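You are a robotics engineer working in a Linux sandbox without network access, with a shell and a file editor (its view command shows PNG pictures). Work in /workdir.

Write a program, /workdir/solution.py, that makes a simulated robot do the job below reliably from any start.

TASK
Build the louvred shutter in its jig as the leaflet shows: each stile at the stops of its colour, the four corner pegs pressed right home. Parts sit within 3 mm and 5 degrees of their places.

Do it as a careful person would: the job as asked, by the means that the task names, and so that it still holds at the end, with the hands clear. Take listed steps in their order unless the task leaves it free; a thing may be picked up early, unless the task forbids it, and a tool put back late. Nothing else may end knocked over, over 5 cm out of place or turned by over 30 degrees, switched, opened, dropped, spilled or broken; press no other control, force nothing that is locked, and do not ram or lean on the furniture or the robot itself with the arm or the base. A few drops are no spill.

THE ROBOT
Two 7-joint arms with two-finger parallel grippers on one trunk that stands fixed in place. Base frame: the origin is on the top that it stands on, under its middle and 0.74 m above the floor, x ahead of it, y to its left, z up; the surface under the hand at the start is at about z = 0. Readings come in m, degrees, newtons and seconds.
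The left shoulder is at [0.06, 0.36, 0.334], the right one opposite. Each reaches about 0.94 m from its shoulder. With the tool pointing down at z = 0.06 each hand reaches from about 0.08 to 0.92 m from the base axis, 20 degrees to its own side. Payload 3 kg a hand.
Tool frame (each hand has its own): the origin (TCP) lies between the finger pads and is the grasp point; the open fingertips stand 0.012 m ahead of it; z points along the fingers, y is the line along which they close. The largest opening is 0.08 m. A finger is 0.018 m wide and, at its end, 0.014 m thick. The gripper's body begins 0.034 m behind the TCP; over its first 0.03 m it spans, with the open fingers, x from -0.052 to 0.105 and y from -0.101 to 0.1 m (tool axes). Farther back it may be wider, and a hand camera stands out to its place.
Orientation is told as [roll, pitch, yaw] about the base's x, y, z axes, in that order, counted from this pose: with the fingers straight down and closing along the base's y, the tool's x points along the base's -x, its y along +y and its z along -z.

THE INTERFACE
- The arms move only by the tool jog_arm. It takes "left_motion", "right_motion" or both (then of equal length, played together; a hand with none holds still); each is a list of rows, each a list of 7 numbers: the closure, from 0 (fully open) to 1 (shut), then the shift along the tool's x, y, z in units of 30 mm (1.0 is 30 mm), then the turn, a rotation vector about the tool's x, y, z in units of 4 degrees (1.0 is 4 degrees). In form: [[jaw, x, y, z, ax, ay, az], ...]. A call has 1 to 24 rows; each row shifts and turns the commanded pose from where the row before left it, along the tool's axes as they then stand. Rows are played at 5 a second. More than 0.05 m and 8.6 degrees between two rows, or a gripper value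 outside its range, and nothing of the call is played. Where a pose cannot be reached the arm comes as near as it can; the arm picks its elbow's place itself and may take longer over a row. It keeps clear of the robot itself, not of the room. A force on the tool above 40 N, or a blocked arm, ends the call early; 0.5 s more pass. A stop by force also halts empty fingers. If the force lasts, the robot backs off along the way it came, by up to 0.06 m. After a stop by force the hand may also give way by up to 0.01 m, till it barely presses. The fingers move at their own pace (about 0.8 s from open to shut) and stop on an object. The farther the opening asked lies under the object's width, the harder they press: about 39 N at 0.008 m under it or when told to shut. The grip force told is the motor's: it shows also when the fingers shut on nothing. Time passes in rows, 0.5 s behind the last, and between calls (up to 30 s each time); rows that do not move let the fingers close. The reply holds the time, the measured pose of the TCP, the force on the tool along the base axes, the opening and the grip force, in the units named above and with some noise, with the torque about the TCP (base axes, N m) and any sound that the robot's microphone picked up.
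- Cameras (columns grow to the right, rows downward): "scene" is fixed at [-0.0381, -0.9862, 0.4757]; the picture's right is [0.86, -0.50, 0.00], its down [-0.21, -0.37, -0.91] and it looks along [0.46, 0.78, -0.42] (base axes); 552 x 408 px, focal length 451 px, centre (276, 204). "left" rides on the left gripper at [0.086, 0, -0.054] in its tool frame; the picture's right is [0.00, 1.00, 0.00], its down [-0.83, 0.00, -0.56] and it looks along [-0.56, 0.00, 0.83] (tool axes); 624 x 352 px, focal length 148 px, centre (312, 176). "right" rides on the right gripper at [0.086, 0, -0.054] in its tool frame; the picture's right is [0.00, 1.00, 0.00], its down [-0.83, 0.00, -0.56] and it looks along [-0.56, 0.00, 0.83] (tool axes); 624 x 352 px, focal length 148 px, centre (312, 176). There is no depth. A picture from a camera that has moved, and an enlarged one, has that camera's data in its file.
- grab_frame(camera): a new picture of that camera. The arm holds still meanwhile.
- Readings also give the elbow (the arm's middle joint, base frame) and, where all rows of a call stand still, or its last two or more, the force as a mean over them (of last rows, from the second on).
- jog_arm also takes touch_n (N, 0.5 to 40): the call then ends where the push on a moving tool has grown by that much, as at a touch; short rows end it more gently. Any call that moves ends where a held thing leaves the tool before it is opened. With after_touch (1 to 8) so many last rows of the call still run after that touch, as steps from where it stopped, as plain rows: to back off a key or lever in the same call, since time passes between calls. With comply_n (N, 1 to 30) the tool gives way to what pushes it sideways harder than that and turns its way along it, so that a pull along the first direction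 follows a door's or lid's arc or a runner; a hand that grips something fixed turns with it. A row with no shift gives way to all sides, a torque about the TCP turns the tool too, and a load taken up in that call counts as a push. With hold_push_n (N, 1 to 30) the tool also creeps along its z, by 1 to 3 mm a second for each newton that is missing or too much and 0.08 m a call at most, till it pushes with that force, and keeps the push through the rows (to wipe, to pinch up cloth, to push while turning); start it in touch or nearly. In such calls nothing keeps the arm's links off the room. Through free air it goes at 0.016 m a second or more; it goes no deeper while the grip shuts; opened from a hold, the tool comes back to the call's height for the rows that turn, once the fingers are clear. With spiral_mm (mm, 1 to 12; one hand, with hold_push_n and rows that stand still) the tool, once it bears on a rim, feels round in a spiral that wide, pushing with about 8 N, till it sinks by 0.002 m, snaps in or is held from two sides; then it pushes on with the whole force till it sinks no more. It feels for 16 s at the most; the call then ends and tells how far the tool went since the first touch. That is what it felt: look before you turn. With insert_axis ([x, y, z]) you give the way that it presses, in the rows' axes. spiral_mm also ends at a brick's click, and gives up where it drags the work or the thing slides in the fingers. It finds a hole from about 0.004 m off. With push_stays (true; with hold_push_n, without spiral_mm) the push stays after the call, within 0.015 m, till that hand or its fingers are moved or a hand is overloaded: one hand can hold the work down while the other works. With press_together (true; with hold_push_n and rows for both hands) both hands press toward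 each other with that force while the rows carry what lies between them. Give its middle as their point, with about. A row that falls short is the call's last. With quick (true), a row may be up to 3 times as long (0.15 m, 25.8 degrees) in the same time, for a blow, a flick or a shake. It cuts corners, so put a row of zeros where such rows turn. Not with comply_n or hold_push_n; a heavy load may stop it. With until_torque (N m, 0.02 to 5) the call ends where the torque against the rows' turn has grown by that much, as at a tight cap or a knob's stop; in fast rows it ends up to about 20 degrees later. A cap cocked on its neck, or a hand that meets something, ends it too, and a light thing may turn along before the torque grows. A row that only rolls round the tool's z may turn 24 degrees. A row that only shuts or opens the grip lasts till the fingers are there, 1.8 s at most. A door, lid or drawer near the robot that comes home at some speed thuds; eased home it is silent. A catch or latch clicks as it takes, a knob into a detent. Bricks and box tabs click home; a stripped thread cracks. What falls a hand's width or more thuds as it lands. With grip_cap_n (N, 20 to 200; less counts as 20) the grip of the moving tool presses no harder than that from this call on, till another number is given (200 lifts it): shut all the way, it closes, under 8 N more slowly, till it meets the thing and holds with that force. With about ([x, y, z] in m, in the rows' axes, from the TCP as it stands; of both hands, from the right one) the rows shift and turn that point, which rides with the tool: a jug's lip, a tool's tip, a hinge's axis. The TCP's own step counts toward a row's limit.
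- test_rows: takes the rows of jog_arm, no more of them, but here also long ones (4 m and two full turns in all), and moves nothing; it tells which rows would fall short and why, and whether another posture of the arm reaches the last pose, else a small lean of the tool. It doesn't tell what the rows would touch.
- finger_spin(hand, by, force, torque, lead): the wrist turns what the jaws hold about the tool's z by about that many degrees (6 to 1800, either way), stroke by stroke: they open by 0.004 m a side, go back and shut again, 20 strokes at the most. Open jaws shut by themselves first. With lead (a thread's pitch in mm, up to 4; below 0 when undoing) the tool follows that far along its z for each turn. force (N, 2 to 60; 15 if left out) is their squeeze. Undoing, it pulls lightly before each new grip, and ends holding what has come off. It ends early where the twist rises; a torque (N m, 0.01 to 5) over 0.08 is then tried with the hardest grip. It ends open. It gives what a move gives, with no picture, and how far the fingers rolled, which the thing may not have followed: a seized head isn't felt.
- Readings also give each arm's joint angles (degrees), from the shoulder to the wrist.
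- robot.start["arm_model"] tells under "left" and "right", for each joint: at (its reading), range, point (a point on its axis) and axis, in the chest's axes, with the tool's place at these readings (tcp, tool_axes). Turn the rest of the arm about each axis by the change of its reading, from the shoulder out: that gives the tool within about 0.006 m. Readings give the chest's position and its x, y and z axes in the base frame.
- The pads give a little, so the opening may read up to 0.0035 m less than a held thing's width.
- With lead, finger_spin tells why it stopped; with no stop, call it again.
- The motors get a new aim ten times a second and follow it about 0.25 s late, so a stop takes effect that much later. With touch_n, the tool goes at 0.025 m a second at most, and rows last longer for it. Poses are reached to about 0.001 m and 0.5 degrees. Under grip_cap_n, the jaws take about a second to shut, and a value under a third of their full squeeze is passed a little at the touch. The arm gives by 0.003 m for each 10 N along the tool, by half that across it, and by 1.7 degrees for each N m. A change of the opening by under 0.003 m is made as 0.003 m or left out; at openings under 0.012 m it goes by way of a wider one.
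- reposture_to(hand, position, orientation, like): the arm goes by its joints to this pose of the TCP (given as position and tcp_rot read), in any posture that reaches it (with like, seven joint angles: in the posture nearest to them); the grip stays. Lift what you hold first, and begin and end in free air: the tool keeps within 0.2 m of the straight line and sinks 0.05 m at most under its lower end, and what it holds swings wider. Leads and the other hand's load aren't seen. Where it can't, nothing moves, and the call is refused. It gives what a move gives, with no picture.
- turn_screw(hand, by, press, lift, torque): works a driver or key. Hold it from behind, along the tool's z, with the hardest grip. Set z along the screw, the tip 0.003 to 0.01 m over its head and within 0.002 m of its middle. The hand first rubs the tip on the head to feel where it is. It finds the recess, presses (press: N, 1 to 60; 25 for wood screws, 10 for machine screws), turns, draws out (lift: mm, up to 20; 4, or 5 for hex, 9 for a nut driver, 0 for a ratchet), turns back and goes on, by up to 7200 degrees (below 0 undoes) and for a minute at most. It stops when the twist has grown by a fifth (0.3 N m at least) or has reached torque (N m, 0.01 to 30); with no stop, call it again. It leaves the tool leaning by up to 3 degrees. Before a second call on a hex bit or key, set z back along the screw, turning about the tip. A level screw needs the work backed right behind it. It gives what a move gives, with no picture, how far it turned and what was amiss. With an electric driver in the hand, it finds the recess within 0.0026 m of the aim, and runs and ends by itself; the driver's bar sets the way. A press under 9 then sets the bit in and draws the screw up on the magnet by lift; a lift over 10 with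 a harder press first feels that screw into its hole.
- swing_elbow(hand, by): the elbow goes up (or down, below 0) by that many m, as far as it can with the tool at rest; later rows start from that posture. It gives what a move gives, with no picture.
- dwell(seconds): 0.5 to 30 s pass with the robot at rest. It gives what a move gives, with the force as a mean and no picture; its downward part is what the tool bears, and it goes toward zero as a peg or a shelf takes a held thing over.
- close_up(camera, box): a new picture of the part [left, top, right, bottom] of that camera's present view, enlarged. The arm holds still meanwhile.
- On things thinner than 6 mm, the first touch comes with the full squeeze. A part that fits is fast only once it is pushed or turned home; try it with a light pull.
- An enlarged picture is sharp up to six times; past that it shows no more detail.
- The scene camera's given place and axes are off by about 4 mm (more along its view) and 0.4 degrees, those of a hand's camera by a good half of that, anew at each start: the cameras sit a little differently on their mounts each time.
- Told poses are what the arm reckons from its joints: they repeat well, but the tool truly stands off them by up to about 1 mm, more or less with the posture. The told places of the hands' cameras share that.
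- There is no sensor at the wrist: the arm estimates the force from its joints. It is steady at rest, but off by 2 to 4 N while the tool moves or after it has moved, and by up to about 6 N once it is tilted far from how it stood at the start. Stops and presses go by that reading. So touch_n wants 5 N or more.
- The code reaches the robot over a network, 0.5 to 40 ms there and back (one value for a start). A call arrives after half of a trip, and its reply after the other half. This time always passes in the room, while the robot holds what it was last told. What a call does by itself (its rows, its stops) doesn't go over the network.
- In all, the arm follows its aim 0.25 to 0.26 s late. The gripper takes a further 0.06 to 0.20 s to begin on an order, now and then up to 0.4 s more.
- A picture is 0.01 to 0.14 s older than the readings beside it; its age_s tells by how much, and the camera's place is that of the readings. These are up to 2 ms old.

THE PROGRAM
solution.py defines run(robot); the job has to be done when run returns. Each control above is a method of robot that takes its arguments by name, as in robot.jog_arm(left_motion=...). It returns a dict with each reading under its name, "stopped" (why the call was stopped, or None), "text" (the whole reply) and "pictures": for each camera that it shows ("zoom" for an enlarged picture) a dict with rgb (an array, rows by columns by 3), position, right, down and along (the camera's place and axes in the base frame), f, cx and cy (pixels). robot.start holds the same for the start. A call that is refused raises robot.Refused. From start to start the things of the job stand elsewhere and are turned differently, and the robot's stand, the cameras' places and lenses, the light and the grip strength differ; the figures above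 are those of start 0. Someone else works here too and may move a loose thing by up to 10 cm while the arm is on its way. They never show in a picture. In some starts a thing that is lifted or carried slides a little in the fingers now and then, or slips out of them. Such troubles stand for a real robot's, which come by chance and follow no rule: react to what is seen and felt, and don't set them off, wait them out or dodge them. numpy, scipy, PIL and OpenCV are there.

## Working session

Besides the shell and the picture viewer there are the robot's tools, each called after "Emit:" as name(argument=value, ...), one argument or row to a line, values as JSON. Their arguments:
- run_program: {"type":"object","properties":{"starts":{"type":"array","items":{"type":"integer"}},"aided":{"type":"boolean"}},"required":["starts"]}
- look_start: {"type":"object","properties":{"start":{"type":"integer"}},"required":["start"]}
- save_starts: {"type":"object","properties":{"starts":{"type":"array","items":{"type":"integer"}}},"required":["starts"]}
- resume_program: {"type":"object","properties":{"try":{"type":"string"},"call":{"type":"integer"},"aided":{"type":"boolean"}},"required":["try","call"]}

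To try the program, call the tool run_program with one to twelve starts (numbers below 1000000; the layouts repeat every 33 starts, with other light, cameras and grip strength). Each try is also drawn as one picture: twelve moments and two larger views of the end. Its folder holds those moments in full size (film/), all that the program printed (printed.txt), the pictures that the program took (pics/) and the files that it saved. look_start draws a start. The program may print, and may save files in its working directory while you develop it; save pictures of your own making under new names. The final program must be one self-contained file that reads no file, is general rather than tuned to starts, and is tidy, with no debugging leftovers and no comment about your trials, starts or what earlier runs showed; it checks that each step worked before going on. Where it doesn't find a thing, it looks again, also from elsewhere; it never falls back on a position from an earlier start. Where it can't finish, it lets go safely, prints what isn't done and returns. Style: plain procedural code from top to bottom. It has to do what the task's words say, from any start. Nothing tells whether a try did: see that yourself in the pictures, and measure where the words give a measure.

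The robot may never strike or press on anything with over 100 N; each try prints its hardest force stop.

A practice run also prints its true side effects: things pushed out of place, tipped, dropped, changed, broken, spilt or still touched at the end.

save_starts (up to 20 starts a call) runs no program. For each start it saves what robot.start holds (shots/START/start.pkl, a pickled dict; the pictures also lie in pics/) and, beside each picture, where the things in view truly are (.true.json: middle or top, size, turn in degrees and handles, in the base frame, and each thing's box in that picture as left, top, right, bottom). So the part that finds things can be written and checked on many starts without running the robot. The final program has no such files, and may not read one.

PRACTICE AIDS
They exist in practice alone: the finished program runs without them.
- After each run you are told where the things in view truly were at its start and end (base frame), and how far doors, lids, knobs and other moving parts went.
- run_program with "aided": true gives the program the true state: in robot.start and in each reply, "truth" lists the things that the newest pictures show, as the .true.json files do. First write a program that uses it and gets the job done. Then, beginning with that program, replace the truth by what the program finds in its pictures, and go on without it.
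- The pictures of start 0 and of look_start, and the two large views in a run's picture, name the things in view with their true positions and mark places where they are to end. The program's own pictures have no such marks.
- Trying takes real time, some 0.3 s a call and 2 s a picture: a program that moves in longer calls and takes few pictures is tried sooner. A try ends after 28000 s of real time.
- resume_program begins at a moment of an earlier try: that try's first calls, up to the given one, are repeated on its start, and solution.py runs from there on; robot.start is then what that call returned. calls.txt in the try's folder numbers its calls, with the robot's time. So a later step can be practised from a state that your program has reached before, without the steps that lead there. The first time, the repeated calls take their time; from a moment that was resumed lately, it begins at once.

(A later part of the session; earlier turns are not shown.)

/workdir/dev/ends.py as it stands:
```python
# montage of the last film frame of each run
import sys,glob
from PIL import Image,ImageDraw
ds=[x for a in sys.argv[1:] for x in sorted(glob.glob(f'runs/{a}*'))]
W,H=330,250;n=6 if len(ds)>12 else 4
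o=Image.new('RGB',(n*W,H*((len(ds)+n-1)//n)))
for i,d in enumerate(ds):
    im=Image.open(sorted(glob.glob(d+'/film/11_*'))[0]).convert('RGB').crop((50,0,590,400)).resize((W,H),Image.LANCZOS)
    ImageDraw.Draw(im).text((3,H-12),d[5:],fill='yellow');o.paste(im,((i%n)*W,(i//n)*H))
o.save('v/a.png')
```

```bash
cd /workdir && python3 dev/sum2.py 044 && python3 dev/ends.py 044 ; wc -l runs/044_start109/out.txt; grep -n "peg" runs/044_start109/out.txt | cut -c1-200 | tail -40
```

```text
== runs/044_start104
  [0]@115 DROP@126 pickX@126 f58(374 251 2 -0 0 2|0.89) f59(374 252 2 -0 0 2|0.90) p OK
  [2]@209 p c@236 c@242 OK
  [4]@281 p c@300 c@317 c@334 c@363 OK
  [5]@375 p c@394 c@411 OK
  [6]@423 p c@441 c@458 c@475 OK
  [7]@481 p c@501 OK
  [8]@513 DROP@521 pickX@521 f122(290 -350 10 0 -0 0|0.84) f123(289 -350 8 -0 -0 0|0.75) p OK
  [10]@588 p c@609 OK
  [11]@615 p c@636 OK
  [12]@647 p c@668 OK
  [13]@679 p 40N@711 OK
== runs/044_start105
  [2]@169 p c@200 c@206 c@212 c@218 c@236 OK
  [11]@442 pickX@446 p OK
  [12]@472 p c@493 OK
  [13]@504 p 40N@533 OK
  [15]@567 p c@585 40N@596 OK
  [16]@597 p c@614 OK
== runs/044_start106
  [15]@528 p c@546 OK
  [16]@566 p c@583 OK
== runs/044_start107
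  [5]@294 p c@314 OK
  [13]@501 p DROP@514 placeX@514 f121(482 -350 -1 0 -0 12|1.00) f122(482 -350 -1 -0 -0 36|1.00) p DROP@539 placeX@539 f124(527 -61 3 -26 -90 -48|0.94) f125(527 -61 4 129 -89 157|0.91) choose_gripX@554 p OK
  [14]@586 choose_gripX@586 p OK
  [15]@618 choose_gripX@618 p OK
  [16]@650 choose_gripX@650 f135(481 451 4 -110 -89 -160|0.84) f136(480 390 4 154 -90 117|0.89) p DROP@690 f138(488 342 3 -147 -89 37|0.93) f139(488 342 4 75 -89 175|0.82) p TF@734:the arm fell short  TF@734:the arm fell short  p OK
== runs/044_start109
  [0]@112 p c@140 c@146 c@152 OK
  [2]@211 p c@242 OK
  [11]@464 p DROP@475 placeX@475 f106(532 264 -0 -2 -0 89|0.79) f107(532 264 -0 -1 0 89|0.83) p OK
  [12]@514 40N@524 p OK
  [16]@635 p DROP@645 placeX@645 f129(257 -394 3 11 -87 -98|0.93) f130(257 -394 4 133 -90 141|0.83) choose_gripX@660 FAILED
== runs/044_start110
  [2]@169 p c@198 OK
  [3]@210 p c@238 OK
  [14]@509 p 40N@540 OK
  [15]@541 p c@559 OK
== runs/044_start111
  [0]@120 DROP@129 pickX@129 f52(357 277 -0 -0 -0 3|0.85) f53(357 277 -0 -0 -0 3|0.91) p OK
  [1]@175 p c@198 c@199 OK
  [2]@205 p c@234 OK
  [11]@465 p c@486 OK
  [12]@497 p c@515 OK
  [14]@559 DROP@569 pickX@569 f134(310 -486 82 -180 -2 123|0.67) f135(309 -485 82 180 -0 -159|0.50) 40N@586 TF@586:stopped in row 21 (right hand): the force on  pickX@586 TF@587:no free way  TF@587:no free way  f136(310 -485 83 -180 -1 175|0.71) f137(309 -485 16 0 -0 -178|0.47) p OK
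  [15]@632 p c@650 OK
  [16]@663 p c@680 OK
== runs/044_start112
  [2]@168 p c@200 OK
  [9]@372 p c@393 OK
  [13]@488 p 40N@521 OK
  [16]@581 p c@598 40N@609 OK
== runs/044_start113
  [0]@99 p c@128 OK
  [1]@134 p c@163 OK
  [15]@533 p c@548 OK
== runs/044_start114
  [2]@169 p c@198 c@204 OK
  [12]@450 DROP@460 pickX@460 f95(415 551 1 0 -0 162|0.84) f96(415 551 0 -0 -0 162|0.85) p OK
  [14]@535 p c@554 OK
  [16]@598 p c@615 OK
== runs/044_start118
  [0]@90 pickX@96 p OK
  [2]@168 p c@196 OK
  [11]@414 p TF@425:no free way  placeX@425 c@431 f106(303 420 1 -0 0 0|0.88) f107(303 420 0 -0 0 0|0.89) p TF@454:no free way  placeX@454 c@460 f109(303 424 0 -0 0 1|0.88) f110(303 424 -0 -0 0 1|0.74) p TF@484:no free way  placeX@484 f112(302 424 1 0 0 1|0.88) f113(302 424 -0 -0 0 1|0.74) p DROP@517 placeX@517 f115(419 334 0 0 0 20|0.91) f116(419 334 0 -0 0 20|0.93) p OK
  [12]@555 p c@575 OK
  [13]@586 p DROP@599 placeX@599 f124(403 -297 4 -179 -89 86|1.00) f125(402 -297 4 109 -89 158|0.97) p p OK
== runs/044_start85
  [1]@141 pickX@144 p OK
  [3]@219 p c@247 OK
  [12]@455 p c@473 OK
  [13]@484 p 40N@517 OK
  [15]@551 p 40N@580 OK
  [16]@581 p c@598 OK
833 runs/044_start109/out.txt
66:86 97s   fit#28 peg [86] [309.1 -484.9 4.0 0.0 0.0 0.0] d (-0.9 -1.4 -0.0 0.0 0.0 0.0) sup 0.80
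67:87 97s   fit#29 peg [87] [393.0 -485.0 4.0 -0.0 0.0 0.0] d (0.5 -1.5 -0.0 -0.0 0.0 0.0) sup 0.89
68:88 97s   fit#30 peg [88] [267.3 -484.8 3.9 0.0 0.0 0.0] d (-0.7 -1.3 -0.1 0.0 0.0 0.0) sup 0.82
650:539 863s   >choose_grip peg[351.1 -485.0 4.0 -0.0 0.0 0.0] [97.0 150.0 15.0 0.0 0.0 0.0]
652:539 863s   >pick  right peg[351.1 -485.0 4.0 -0.0 0.0 0.0] [0.0 0.0 55.0 0.0 0.0 0.0]
660:544 874s    fit#114 peg [544] [352.9 -484.8 4.0 -0.0 -2.3 0.0] d (1.9 0.3 0.0 -0.0 -2.3 0.0) sup 0.88
661:544 874s    fit#115 peg [544] [353.0 -484.8 3.8 0.0 -2.2 0.0] d (2.0 0.3 0.0 0.0 -2.2 0.0) sup 0.88
662:544 874s    fit#116 peg [544] [353.0 -484.8 4.2 -0.0 -2.5 0.0] d (1.9 0.3 0.0 -0.0 -2.5 0.0) sup 0.88
663:544 874s    fit#117 peg [544] [353.0 -484.8 3.6 0.0 -2.0 0.0] d (1.9 0.3 0.0 0.0 -2.0 0.0) sup 0.88
664:544 874s    fit#118 peg [544] [353.1 -484.8 4.4 -0.0 -2.8 0.0] d (2.0 0.3 0.0 -0.0 -2.8 0.0) sup 0.88
665:544 874s    fit#119 peg [544] [352.9 -484.8 3.4 0.0 -1.7 -0.0] d (1.9 0.3 0.0 0.0 -1.7 0.0) sup 0.88
672:550 885s   >place  right peg[350.6 -485.5 49.4 -0.0 0.0 0.0] [97.0 150.0 15.0 0.0 0.0 0.0] [0.0 0.0 0.0 0.0 0.0 90.0]
674:553 894s    fit#120 peg [553] [431.1 180.8 78.5 0.1 -1.0 89.8] d (-0.1 0.7 0.4 0.7 0.1 0.0) sup 1.00
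682:561 909s   >press_peg  right [97.0 150.0 15.0 0.0 0.0 0.0]
698:573 930s   <press_peg True
701:573 930s   >choose_grip peg[309.1 -484.9 4.0 0.0 0.0 0.0] [-97.0 150.0 15.0 0.0 0.0 0.0]
703:573 930s   >pick  right peg[309.1 -484.9 4.0 0.0 0.0 0.0] [0.0 0.0 55.8 0.0 12.0 0.0]
707:576 937s    fit#122 peg [576] [310.1 -484.8 4.0 -0.0 -1.7 0.0] d (1.0 0.1 -0.0 -0.0 -1.7 0.0) sup 0.96
714:583 949s   >place  right peg[308.6 -484.4 49.4 -0.0 0.0 0.0] [-97.0 150.0 15.0 0.0 0.0 0.0] [0.0 0.0 0.0 0.0 0.0 90.0]
716:586 960s    fit#123 peg [586] [235.0 180.0 76.6 0.1 -0.5 90.1] d (-0.3 0.6 -0.0 0.6 0.1 -0.0) sup 1.00
724:592 972s   >press_peg  right [-97.0 150.0 15.0 0.0 0.0 0.0]
740:604 992s   <press_peg True
743:604 992s   >choose_grip peg[393.0 -485.0 4.0 -0.0 0.0 0.0] [97.0 -150.0 15.0 0.0 0.0 0.0]
745:604 992s   >pick  right peg[393.0 -485.0 4.0 -0.0 0.0 0.0] [0.0 0.0 55.0 0.0 0.0 0.0]
749:607 1000s    fit#125 peg [607] [394.3 -484.8 4.0 0.0 -1.6 -0.0] d (1.3 0.2 -0.0 0.0 -1.6 0.0) sup 1.00
756:614 1011s   >place  right peg[392.8 -485.3 49.8 0.0 0.0 -0.0] [97.0 -150.0 15.0 0.0 0.0 0.0] [0.0 0.0 0.0 0.0 0.0 60.0]
758:616 1016s    fit#126 peg [616] [434.1 -119.9 74.3 -0.5 -0.2 59.4] d (0.5 0.3 0.1 0.2 -0.7 0.0) sup 1.00
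766:624 1031s   >press_peg  right [97.0 -150.0 15.0 0.0 0.0 0.0]
781:635 1050s   <press_peg True
784:635 1050s   >choose_grip peg[267.3 -484.8 3.9 0.0 0.0 0.0] [-97.0 -150.0 15.0 0.0 0.0 0.0]
786:635 1050s   >pick  right peg[267.3 -484.8 3.9 0.0 0.0 0.0] [0.0 0.0 56.5 0.0 22.0 0.0]
790:637 1054s    fit#128 peg [637] [267.8 -485.0 3.9 -0.1 -1.0 0.0] d (0.5 -0.2 -0.0 -0.1 -1.0 0.0) sup 0.96
797:644 1066s   >place  right peg[265.9 -485.0 50.3 0.0 0.0 0.0] [-97.0 -150.0 15.0 0.0 0.0 0.0] [0.0 0.0 0.0 0.0 0.0 90.0]
803:647 1072s   >search  peg[322.0 -362.5 59.7 -0.3 0.2 32.8]
804:647 1072s    >spot_fallen  right peg 0.3220 -0.3625
810:653 1081s     fit#129 BEST of 8 [649, 651, 653] <peg[257.4 -394.1 2.7 11.1 -87.0 -97.7],0.9310>
816:660 1097s     fit#130 BEST of 12 [656, 658, 660, 649] <peg[257.2 -394.1 3.9 133.0 -89.5 141.1],0.8276>
819:660 1097s   >choose_grip peg[257.2 -394.1 3.9 133.0 -89.5 141.1] [-97.0 -150.0 15.0 0.0 0.0 0.0]
821:660 1097s   >fish_out  peg[257.2 -394.1 3.9 133.0 -89.5 141.1]
823:660 1097s   >comb  peg
```

View /workdir/runs/044_start109/film.png

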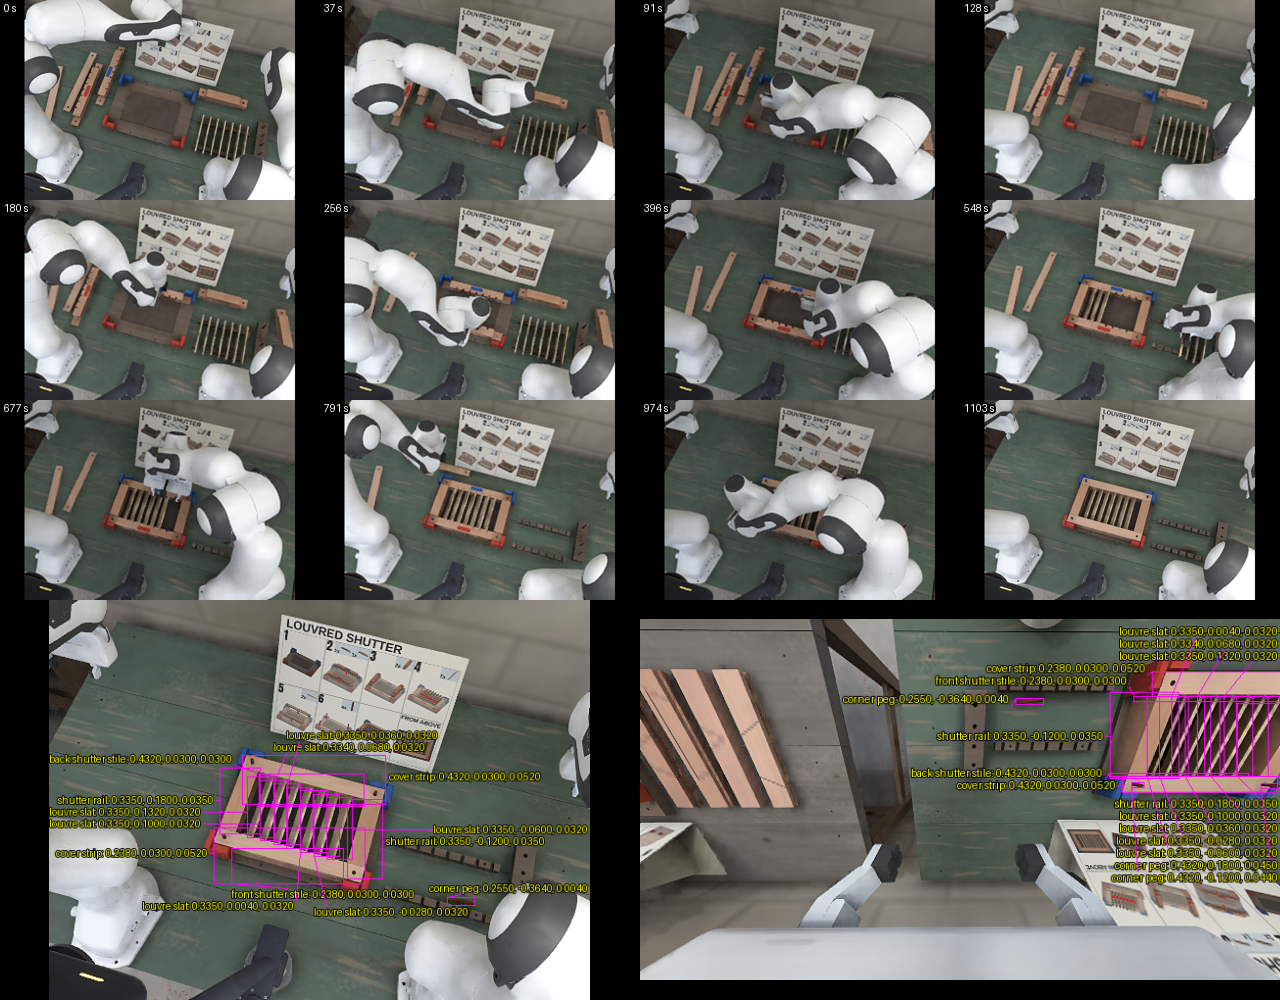

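```bash
cd /workdir && sed -n 796,833p runs/044_start109/out.txt | cut -c1-200; cat src/70_job.py
```

```text
644 1066s   <pick True
644 1066s   >place  right peg[265.9 -485.0 50.3 0.0 0.0 0.0] [-97.0 -150.0 15.0 0.0 0.0 0.0] [0.0 0.0 0.0 0.0 0.0 90.0]
645 1068s    play r 23 [237.9 -119.8 132.4 0.2 22.1 89.6] err (84.2 -242.4 -16.6 -0.3 -0.2 -57.2) F [1.3, -2.7, 1.9] o 0.0  stopped in row 8 (right hand): the held thing left the tool q[  5 -11  -1 16
645 1068s    TRAVELFAIL stopped in row 8 (right hand): the held thing left the tool; the commanded pose is now the measured one [237.9 -119.8 132.4 0.2 22.1 89.6]
645 1068s   <place False
646 1070s   play r 4 [322.1 -362.2 115.8 -0.1 22.3 32.3] err (0.0 -0.1 0.0 0.0 0.0 0.0) F [1.4, -2.6, 1.5] o 13.1   
647 1072s   play r 9 [334.9 -354.0 152.8 -0.1 22.3 32.3] err (-0.1 -0.5 -0.6 0.0 0.0 0.0) F [1.3, -2.1, 0.6] o 13.1   
647 1072s   >search  peg[322.0 -362.5 59.7 -0.3 0.2 32.8]
647 1072s    >spot_fallen  right peg 0.3220 -0.3625
647 1072s     >unwind  right
647 1072s     <unwind None [  6. -16.  -0. 164. -12.  52. -17.]
648 1074s     play r 9 [302.4 -361.6 259.0 0.0 20.0 0.0] err (-0.1 -0.3 -0.0 0.0 -0.1 0.1) F [1.8, -1.6, -0.9] o 80.0   
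650 1078s     play r 13 [372.5 -273.2 236.8 -0.0 50.0 60.0] err (0.6 0.1 0.2 0.1 -0.1 -0.0) F [2.0, -0.8, 1.1] o 80.0   
652 1081s     play r 14 [359.6 -429.4 247.2 0.0 6.0 120.0] err (0.4 -0.2 0.6 0.1 -0.2 0.2) F [2.3, -0.8, -0.3] o 80.0   
653 1081s     fit#129 BEST of 8 [649, 651, 653] <peg[257.4 -394.1 2.7 11.1 -87.0 -97.7],0.9310>
653 1081s     >unwind  right
653 1081s     <unwind None [  14.  -45.  -29.  168.  -32.   53. -108.]
655 1090s     play r 34 [256.4 -435.5 110.4 0.0 50.0 -90.0] err (-0.2 0.6 0.3 -0.1 -0.1 0.0) F [1.3, -2.4, -0.1] o 80.0   q[-21  -4 -25 167  36  62  14]
657 1094s     play r 16 [326.9 -363.4 110.4 0.0 50.0 0.0] err (0.4 -0.1 0.4 0.1 -0.1 0.0) F [1.0, -4.0, 1.5] o 80.0   q[  2  10  -2 146   0  74  -1]
659 1097s     play r 16 [254.9 -292.8 110.4 0.0 50.0 90.0] err (0.5 0.6 0.3 0.2 -0.1 -0.0) F [0.7, -0.7, 0.1] o 80.0   q[ 25  -5  20 168 -37  61 -14]
660 1097s     fit#130 BEST of 12 [656, 658, 660, 649] <peg[257.2 -394.1 3.9 133.0 -89.5 141.1],0.8276>
660 1097s    <spot_fallen None
660 1097s   <search None
660 1097s   >choose_grip peg[257.2 -394.1 3.9 133.0 -89.5 141.1] [-97.0 -150.0 15.0 0.0 0.0 0.0]
660 1097s   <choose_grip None
660 1097s   >fish_out  peg[257.2 -394.1 3.9 133.0 -89.5 141.1]
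660 1097s   <fish_out False
660 1097s   >comb  peg
660 1097s    >survey  <<left,0.3200,0.4000>,<left,0.4600,0.4200>,<right,0.3000,-0.3800>,<right,0.5500,-0.3800>,<right,0.4200,-0.1000>,<left,0.3000,0.5500>>
660 1097s    <survey None
660 1097s   <comb False
660 1097s  <install False
660 1097s  >unwind  right
660 1097s  <unwind None [ 25.  -5.  20. 168. -37.  61. -14.]
661 1103s  play r 17 [420.0 -520.0 320.0 0.0 15.0 0.0] err (0.6 0.3 0.7 0.0 -0.0 0.1) F [0.6, -0.4, 1.7] o 80.0   q[ -6 -18 -14 137 -10  75 -16]
661 1103s  JIG left [334.8 29.9 -0.3 -0.0 0.0 0.0] [2.9 0.8 1.1 -0.2 -0.1 -0.1]
661 1103s  JIG right [334.8 30.1 0.2 -0.0 0.0 0.0] [1.3 -2.0 -1.5 -0.2 0.2 0.1]
661 1103s  END cpu 82
# ---------------------------------------------------------------- the job

def pictures_of(robot, hand, part):
    """Pictures of the part and a margin round it: of each half by itself, if it is long."""
    hull = np.vstack([MODELS[part["kind"]]["hull"] + (x, 0, 0) for x in (-0.014, 0.014)])
    if part["kind"] == "peg":
        return [picture(robot, hand, apply(part["pose"], np.vstack([hull, hull[:, (1, 0, 2)]])), 5)]
    middle = apply(inverse(part["pose"]), tool_pose(hand)[:3, 3])[0].clip(-0.06, 0.06)
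    return [picture(robot, hand, apply(part["pose"], hull[side * (hull[:, 0] - middle) > 0.015])) for side in (-1, 1)]


def track(views, part, spread, solids, pivots=(0,), slides=(0, -1, 1, -2, 2, -3)):
    """Fit the part anew, also pivoted in the pads or further along its length. Tells whether it was recognised."""
    model, tool, best = model_of(part), views[0]["tool"], (None, 0.0)
    reaches = (0.005, 0.003, 0.0015, 0.0007)
    searches = [reaches, (0.02, 0.014, 0.009) + reaches]
    if part["kind"] in ("slat", "peg"):
        searches = [(0.0025, 0.0015, 0.0007, 0.0005)]
    axis = np.argmax(MODELS[part["kind"]]["size"])
    step = np.eye(3)[axis] * min(1.5 * searches[0][0], spread[axis])
    for pivot, along, reaches in itertools.product(pivots, slides, searches):
        if best[1] > (0.92 if part["kind"] == "peg" else 0.6 if pivot else 0.7):
            break
        guess = tool @ turn("y", pivot) @ inverse(tool) @ part["pose"] @ shift(*along * step)
        pose, backing = fit(views, model, guess, spread, reaches, solids)
        if backing > best[1] + 0.04:
            best = pose, backing
    if best[1] > 0.45:
        part["pose"] = best[0]
    return best[1] > 0.45


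def grasp(robot, hand, goal, up, flat):
    """Lower the open fingers to the goal, for a flat thing till they touch, and shut them. Tells whether they hold."""
    if move(robot, hand, shift(*up * 0.021) @ goal, 0.005, touch_n=12):
        return False
    settle(robot, hand, shift(*up * 0.021) @ goal, 2)
    if flat:
        move(robot, hand, shift(*up * -0.003) @ goal, 0.0015, touch_n=6)
    else:
        move(robot, hand, goal, 0.005, touch_n=12)
    if apart(tool_pose(hand), goal)[0] < 0.004:
        set_jaws(robot, hand, 0.0)
    return holds(hand)


def pick(robot, hand, part, grip):
    """Take the part from where it lies, or from the other hand, and lift it. Tells whether the hand holds it."""
    SPAN[hand] = span(part, grip)
    pose, up = between_pads(part)
    above = shift(*up * max(0.035, 0.07 - (pose @ grip)[2, 3])) @ pose @ grip
    if not approach(robot, hand, above, SPAN[hand] + 0.012):
        BLOCKED.append(pose @ grip)
        return False
    thin = part["kind"] in ("slat", "peg")
    spread = (0.005, 0.005, 0.0002, 3, 3, 2) if thin and not part["fallen"] else (0.01, 0.01, 0.0005, 0.2, 0.2, 3)
    views = pictures_of(robot, hand, part)
    if not track(views, part, turned_spread(spread, part["lie"]), screens(part)) and not part["fallen"]:
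        return False
    pose, up = between_pads(part)
    if not grasp(robot, hand, pose @ grip, up, thin and part["lie"] is not UPRIGHT):
        BLOCKED.extend(pose @ grip @ turn("z", angle) for angle in (0, 180))
        return False
    giver, part["hand"], part["held"] = part["hand"], hand, inverse(tool_pose(hand)) @ pose
    part["held"][1, 3] -= (part["held"] @ middle_of(part["kind"]))[1, 3]
    if giver:
        let_go(robot, giver)
    move(robot, hand, shift(*up * (0.05 if part["fallen"] else 0.05 - pose[2, 3])) @ AIM[hand], 0.008)
    part["pose"] = tool_pose(hand) @ part["held"]
    make_room(robot, hand)
    return holds(hand)


def turned_spread(spread, axes):
    """A spread that is given along other axes, which stand so in the model's frame."""
    return (np.reshape(spread, (2, 3)) @ np.abs(axes[:3, :3].T)).ravel()


def sight_from_side(robot, hand, part):
    """See with the other hand's camera whether a held slat has sunk or tipped, which hardly shows from above."""
    other, middle, holder = OTHER[hand], part["pose"] @ middle_of("slat"), giver_solids(part)
    poses = [pose for distance in (0.36, 0.44)
             for pose in viewpoints(other, middle[:3, 3], distance, [90 * SIDE[hand]], (-24, -12, 0))
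             if clearance(apply(pose, hand_points(WIDE)), holder) > 0.06]
    if not holds(hand) or not poses or travel(robot, other, poses[0]):
        return
    view = picture(robot, other, apply(middle, [(-0.22, 0, 0), (0.22, 0, 0)]))
    view["told"] = JIG[hand] @ inverse(JIG[other]) @ view["told"]
    fits = [fit([view], MODELS["slat face"], tool_pose(hand) @ turn("y", pivot) @ part["held"] @ shift(x, 0, z),
                (0.005, 0, 0.005, 0, 5, 0), (0.004, 0.0025, 0.0015, 0.0007), surroundings(part) + holder[:-1])
            for pivot in (0, -4, 4, -8, 8, -13, 13) for x in (0, -0.005, 0.005) for z in (0, -0.005, -0.01)]
    pose, backing = max(fits, key=lambda item: item[1])
    if backing > 0.55 and np.abs(apply(pose, MODELS["slat"]["hull"]) - hull_of(part)).max() > 0.002:
        part["pose"] = pose


def sight_load(robot, hand, part):
    """Measure how the part sits in the fingers; gives the pictures, or None."""
    part["pose"] = tool_pose(hand) @ part["held"]
    spread, guesses = turned_spread((0.01, 0.001, 0.005, 0.5, 5, 0.5), part["lie"]), dict(pivots=(0, -5, 5, -10, 10))
    if part["kind"] == "peg":
        spread = [0.0004 if part["lie"] is UPRIGHT else 0.004] * 2 + [0.005, 5, 5, 0]
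    elif model_of(part) is MODELS["slat"]:
        sight_from_side(robot, hand, part)
        spread, guesses = (0.01, 0.001, 0.0002, 0.5, 0.1, 0.5), dict(slides=(0,))
    views = pictures_of(robot, hand, part)
    if not holds(hand) or not track(views, part, spread, surroundings(part), **guesses):
        return None
    part["held"] = inverse(tool_pose(hand)) @ part["pose"]
    return views


def true_seat(hand, kind, seat, views):
    """The seat in the base frame: for a slat or a peg, as the pictures show its grooves or its hole."""
    seat = JIG[hand] @ seat
    if kind not in HOSTS:
        outward = (seat[:3, 3] - JIG[hand][:3, 3]) * (1, 1, 0)
        return shift(*(outward / np.linalg.norm(outward) * 0.0003)) @ seat
    marks = []
    for host in PARTS:
        if host["seat"] is not None and host["kind"] in HOSTS[kind]:
            model, nominal = MODELS[host["kind"]], JIG[hand] @ SEATS[host["seat"]][1]
            along, across, _ = apply(inverse(nominal), seat[:3, 3])
            if abs(across) < 0.15:
                pose, backing = fit(views, model, nominal, (0.001, 0.001, 0.0005, 0.1, 0.05, 0.1),
                                    (0.0015, 0.001, 0.0005), surroundings(host))
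                mark = (along, 0, model["size"][2])
                marks.append([apply(nominal, mark), apply(pose if backing > 0.4 else nominal, mark)])
    before, after = np.array(marks).transpose(1, 0, 2)
    spin = np.cross(before[-1] - before[0], after[-1] - after[0]) / 0.194 ** 2
    return nudged(seat, np.r_[(after - before).mean(0), spin])


def feel_round(robot, hand, part, pressed):
    """Rub the lightly pressed part to all sides. Gives the sideways shift that frees it from what it met."""
    def feel(*places):
        play(robot, hand, [pressed @ shift(*place) @ inverse(part["held"]) for place in places for _ in range(2)])
        return (inverse(pressed) @ tool_pose(hand) @ part["held"])[:3, 3]

    free = np.zeros(3)
    for axis, stroke in enumerate(0.002 * np.eye(3)[:2]):
        high, low = feel(free + stroke, free - stroke, free + stroke)[axis], feel(free - stroke)[axis]
        free[axis] = np.median([0, low + 0.0005, high - 0.0005]) if high - low > 0.001 else (low + high) / 2
    feel(free)
    return shift(*free)


def lower(robot, hand, part, goal, depth, enough):
    """Feed the part along the goal's z, feeling round where it catches. Tells whether it came within enough.

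    A slat gets only one further push, since it soon tips in the fingers.
    """
    shorts = [1.0, 1.0]
    for again in range(2 if part["kind"] == "slat" else 4):
        if again:
            goal = goal @ feel_round(robot, hand, part, goal @ shift(z=shorts[-1] - 0.0015))
        move(robot, hand, goal @ shift(z=depth) @ inverse(part["held"]), 0.003, touch_n=8)
        shorts.append((inverse(goal) @ tool_pose(hand) @ part["held"])[2, 3])
        if shorts[-1] < enough or shorts[-1] > shorts[-3] - 0.001 or not holds(hand):
            break
    return shorts[-1] < enough and holds(hand)


def touch_off(robot, hand, start, direction):
    """Edge the tool from the start in this direction till it moves no further. Gives how far it came."""
    came = [-1.0]
    for asked in np.arange(INSET + 0.0012, 0.0068, 0.0007):
        play(robot, hand, [shift(*direction * asked) @ start] * 3)
        came.append((tool_pose(hand)[:3, 3] - start[:3, 3]) @ direction)
        if came[-1] < min(came[-2] + 0.0003, asked - 0.0014):
            break
    return came[-1]


def dip_in(robot, hand, part, goal, outward):
    """Bring a stile or rail between the stops by feel. Gives the goal as felt.

    One end dips in, a little inward of the seat, and feels for its stop. The part is levelled there and then feels
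    for the stops at its side, which set it square and guide it down.
    """
    length, run_in = MODELS[part["kind"]]["size"][0], FEEDS[part["kind"]][0]
    dip = run_in - 0.0015 - length * np.sin(np.radians(DIP_TILT))
    low = dip if part["kind"] == "rail" else 0.009

    def tool(end, along, height, tilt):
        heel = shift(end * length / 2, 0, 0.056 - run_in)
        return (shift(*-outward * INSET) @ shift(z=height) @ goal @ shift(end * (along - INSET))
                @ heel @ turn("y", end * tilt) @ inverse(part["held"] @ heel))

    end = 1 if reachable(hand, tool(1, 0, dip, DIP_TILT)) else -1
    settle(robot, hand, tool(end, 0, run_in, DIP_TILT), 1)
    if move(robot, hand, tool(end, 0, dip, DIP_TILT), 0.003, touch_n=8):
        return goal
    stop = touch_off(robot, hand, AIM[hand], end * goal[:3, 0])
    move(robot, hand, tool(end, stop + 0.0002, dip, 0), 0.002, touch_n=8)
    settle(robot, hand, tool(end, stop - PLAY, dip, 0), 2)
    felt = goal @ shift(end * (stop - PLAY - INSET))
    if not move(robot, hand, tool(end, stop - PLAY, low, 0), 0.003, touch_n=8):
        stop = touch_off(robot, hand, AIM[hand], outward)
        felt = nudged(felt, np.r_[outward * (stop - INSET + 0.0004), 0, 0, difference(AIM[hand], tool_pose(hand))[5]])
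        move(robot, hand, shift(z=low) @ felt @ inverse(part["held"]))
    return felt


def place(robot, hand, part, seat, way):
    """Carry the held part to its seat and feed it in. Tells whether it got there."""
    kind = part["kind"]
    run_in, depth, enough = FEEDS[kind]
    goal = entry(kind, JIG[hand] @ seat) @ way
    hover = shift(z=run_in + (0.015 if kind in HOSTS else 0.035))
    if travel(robot, hand, goal @ hover @ inverse(part["held"]), part):
        return False
    for again in range(5):
        views = sight_load(robot, hand, part)
        if not views and holds(hand) and not travel(robot, hand, shift(*AIM[hand][:2, 0] * -0.025) @ AIM[hand], part):
            views = sight_load(robot, hand, part)
        if not views:
            return False
        goal = entry(kind, true_seat(hand, kind, seat, views)) @ way
        if again and room_for(goal @ inverse(part["held"]), SPAN[hand], (0, 0, 1), surroundings(part)) < 0:
            return False
        outward = JIG[hand][:3, :2] @ np.sign(seat[:2, 3])
        if "stile" in kind or kind == "rail":
            goal = dip_in(robot, hand, part, goal, outward)
        else:
            settle(robot, hand, goal @ shift(z=run_in) @ inverse(part["held"]))
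        if lower(robot, hand, part, goal, depth, enough):
            if "stile" in kind:
                move(robot, hand, shift(*outward * 0.0006) @ AIM[hand])
            let_go(robot, hand)
            return True
        move(robot, hand, goal @ hover @ inverse(part["held"]), 0.004)
    return False


def let_go(robot, hand):
    if not JAWS[hand]:
        set_jaws(robot, hand, min(WIDE, max(0.013, NOW[hand + "_opening"] + 0.007)))
    move(robot, hand, AIM[hand] @ shift(z=-0.04), 0.008)


def put_down(robot, hand, part, homes=()):
    """Set the held part down in one of these poses if it is free, else where there is most room."""
    def merit(pose, bonus):
        room = clearance(apply(pose, points), surroundings(part))
        return all(reachable(hand, shift(z=rise) @ pose @ grip) for rise in (0, 0.08)), room + bonus * (room > 0.002)

    model, grip = MODELS[part["kind"]], inverse(part["held"])
    points = np.vstack([model["hull"], apply(grip, hand_points(NOW[hand + "_opening"] + 0.007))])
    ahead, _, down = part["held"][:3, np.argmax(model["size"])]
    level = pointing((0, 0, 0), 0, np.sign(ahead) * np.degrees(np.arcsin(np.clip(down, -0.5, 0.5)))) @ part["held"]
    level[:3, 3] -= (level @ middle_of(part["kind"]))[:3, 3]
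    spots = [(shift(x, y * SIDE[hand], 0.02) @ level, 0) for x in (0.48, 0.58) for y in (0.28, 0.42)]
    spot, _ = max(spots + [(home, 1) for home in homes], key=lambda option: merit(*option))
    make_room(robot, hand)
    unwind(robot, hand, part)
    if not travel(robot, hand, shift(z=0.08) @ spot @ grip, part):
        settle(robot, hand, AIM[hand], 2)
    if NOW[hand + "_opening"] > 0.002:
        move(robot, hand, shift(z=0.012 - AIM[hand][2, 3]) @ AIM[hand], 0.003, touch_n=8)


def press_peg(robot, hand, seat):
    """Press the peg with the shut fingers, firmly and straight. Tells whether it sank to its full depth."""
    top = apply(JIG[hand] @ seat, (0, 0, 0.06))
    poses = [pointing(top, polar(hand, shift(*top))[1], pitch) @ shift(z=-0.012) for pitch in (0, 6, 12)]
    home = next((pose for pose in poses if reachable(hand, shift(z=0.04) @ pose)), poses[-1])
    if not approach(robot, hand, shift(z=0.04) @ home, 0.0):
        return False
    settle(robot, hand, shift(z=0.025) @ home, 1)
    idle = np.array(NOW[hand + "_force"])
    if move(robot, hand, shift(z=-0.005) @ home, 0.002, touch_n=8):
        for _ in range(16):
            push = NOW[hand + "_force"] - idle
            height = tool_pose(hand)[2, 3] - home[2, 3]
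            if push[2] > (27 if height < 0.0015 else 34) or height < -0.003:
                break
            step = np.r_[0.00007 * push[:2], -np.clip((31 - push[2]) * 0.0003, 0.001, 0.003)]
            if play(robot, hand, [shift(*(step * share)) @ AIM[hand] for share in (0.5, 1, 1, 1)]):
                break
    height = tool_pose(hand)[2, 3] - home[2, 3]
    move(robot, hand, shift(z=0.04) @ home, 0.008)
    return -0.003 < height < 0.0018


def sits(robot, hand, part, seat):
    """Look at the part in the jig and tell whether it is in its seat."""
    kind, nominal = part["kind"], JIG[hand] @ seat
    middle = (0, 0, MODELS[kind]["size"][2] / 2)
    model, spread = ("louvre", (0, 0, 0.005, 0, 3, 0)) if kind == "slat" else (kind, (0.003, 0.003, 0.005, 2, 2, 2))
    JAWS[hand] = WIDE
    for yaw, pitch in ((0, 34), (50, 22), (-30, 22), (90, 34)):
        part["pose"] = nominal
        if look_from(robot, hand, apply(nominal, middle), 0.2, -yaw * SIDE[hand], pitch):
            views = pictures_of(robot, hand, part)
            goal = true_seat(hand, kind, seat, views)
            pose, backing = fit(views, MODELS[model], goal, spread, (0.003, 0.0015, 0.0007), surroundings(part))
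            distance, angle = apart(pose @ shift(*middle), goal @ shift(*middle))
            if backing > 0.5 and distance < 0.0028 and angle < 2.5:
                return True
    return False


def slide(robot, part, seat):
    """Draw a part that no hand can take to a freer place, with the shut fingertips pressed onto it."""
    way, solids = sliding_way(part, seat) or [], surroundings(part) + RACKS
    length, _, height = np.abs(MODELS[part["kind"]]["size"] @ part["lie"][:3, :3])
    best, offsets = (None, None, []), length * np.array([0, -0.3, 0.3, -0.42, 0.42])
    for pitch, offset, yaw, hand in itertools.product((0, 15, 30, 40), offsets, range(0, 360, 30), SIDE):
        touch = pointing((offset, 0, height / 2 + 0.005 * np.sin(np.radians(pitch))), yaw, pitch) @ shift(z=-0.012)
        poses = list(itertools.takewhile(
            lambda pose: reachable(hand, pose) and reachable(hand, shift(z=0.06) @ pose)
            and clearance(apply(pose, hand_points(0)), solids) > 0.003, (pose @ touch for pose in way)))
        best = max(best, (hand, touch, poses), key=lambda option: len(option[2]))
    hand, touch, poses = best
    if len(poses) < 2 or not approach(robot, hand, shift(z=0.06) @ poses[0], 0.0):
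        return False
    settle(robot, hand, AIM[hand], 2)
    if move(robot, hand, shift(z=-0.006) @ poses[0], 0.003, touch_n=6):
        push = shift(z=AIM[hand][2, 3] - poses[0][2, 3] - 0.0035)
        play(robot, hand, [push @ pose for pose in poses[:1] * 2 + poses + poses[-1:] * 2], touch_n=25)
        part["pose"] = tool_pose(hand) @ inverse(way[0] @ touch) @ part["pose"]
    move(robot, hand, shift(z=0.06) @ AIM[hand], 0.008)
    part["fallen"] = True
    search(robot, part)
    return True


def fish_out(robot, part):
    """Pinch a part that lies awkwardly in any way that fits, and lay it down where there is room."""
    choice = choose_pinch(part)
    if not choice:
        return False
    hand, tool, up, opening = choice
    BLOCKED.append(tool)
    if approach(robot, hand, shift(*up * 0.07) @ tool, opening):
        grasp(robot, hand, tool, up, True)
        stuck = move(robot, hand, shift(*up * 0.08) @ tool, 0.005, touch_n=15)
        if not stuck and not JAWS[hand] and NOW[hand + "_opening"] > 0.002:
            part["held"] = inverse(tool) @ part["pose"]
            put_down(robot, hand, part)
            part["pose"] = tool_pose(hand) @ part["held"]
        let_go(robot, hand)
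        search(robot, part)
    return True


def set_free(robot, part, seat):
    """Try to move a part that can't be taken as it lies. Tells whether there was a way to try."""
    if part["fallen"] and fish_out(robot, part):
        return True
    return part["kind"] != "peg" and not racked(part) and slide(robot, part, seat)


def bring(robot, part, seat, choice):
    """Take the part to its seat, from hand to hand if it isn't upright. After a mishap both hands let go."""
    hand, grip, way = choice
    held = pick(robot, hand, part, grip)
    by_top = part["lie"] is UPRIGHT
    while held and not by_top:
        held = not travel(robot, hand, way @ grip, part) and sight_load(robot, hand, part)
        part.update(held_out(part, hand, tool_pose(hand) @ part["held"], tool_pose(hand)))
        choice = held and choose_grip(part, seat)
        hand, grip, way = choice or (hand, grip, way)
        held = choice and pick(robot, hand, part, grip)
        by_top = held and part["lie"] is UPRIGHT
    if held and place(robot, hand, part, seat, way):
        part.update(hand=None, fallen=True, pose=JIG[hand] @ seat)
        return hand
    if hand != part["hand"]:
        let_go(robot, hand)
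    if part["hand"]:
        hand = part["hand"]
        if holds(hand):
            put_down(robot, hand, part, [pose for kind, pose in HOMES if kind == part["kind"] and by_top])
        part.update(hand=None, fallen=True, pose=tool_pose(hand) @ part["held"])
        let_go(robot, hand)
    return None


def finish(robot, hand, part, seat):
    """Press a peg home, or look at any other part. Tells whether it is in its seat."""
    if part["kind"] == "peg":
        return any(press_peg(robot, hand, seat) for _ in range(3))
    return sits(robot, hand, part, seat)


def install(robot, number):
    """Bring a part to this seat, beginning anew after each mishap. Tells whether it sits there."""
    kind, seat = SEATS[number]
    BLOCKED.clear()
    for _ in range(16):
        loose = sorted((part for part in PARTS if part["kind"] == kind and part["seat"] is None),
                       key=lambda part: (not part["fallen"], apart(part["pose"], JIG["left"])[0]))
        choices = ((part, choose_grip(part, seat)) for part in loose)
        part, choice = next((pair for pair in choices if pair[1]), (None, None))
        if part is None:
            if not any(set_free(robot, part, seat) for part in loose):
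                if not (BLOCKED or comb(robot, kind)):
                    return False
                BLOCKED.clear()
            continue
        lost = missing(kind)
        hand = bring(robot, part, seat, choice)
        if hand and finish(robot, hand, part, seat):
            part["seat"] = number
            return True
        search(robot, part)
        if hand and missing(kind) > lost and not comb(robot, kind):
            return False
    return False


def run(robot):
    wake(robot)
    trouble, done = find_everything(robot), 0
    while not trouble and done < len(SEATS):
        if install(robot, done):
            done += 1
        else:
            trouble = f"a {SEATS[done][0]} couldn't be brought into its seat"
    for hand in SIDE:
        park(robot, hand)
    if trouble:
        print(f"Not done: {trouble}. Still to go in:", ", ".join(kind for kind, _ in SEATS[done:]))
    else:
        print("The shutter is built.")
```

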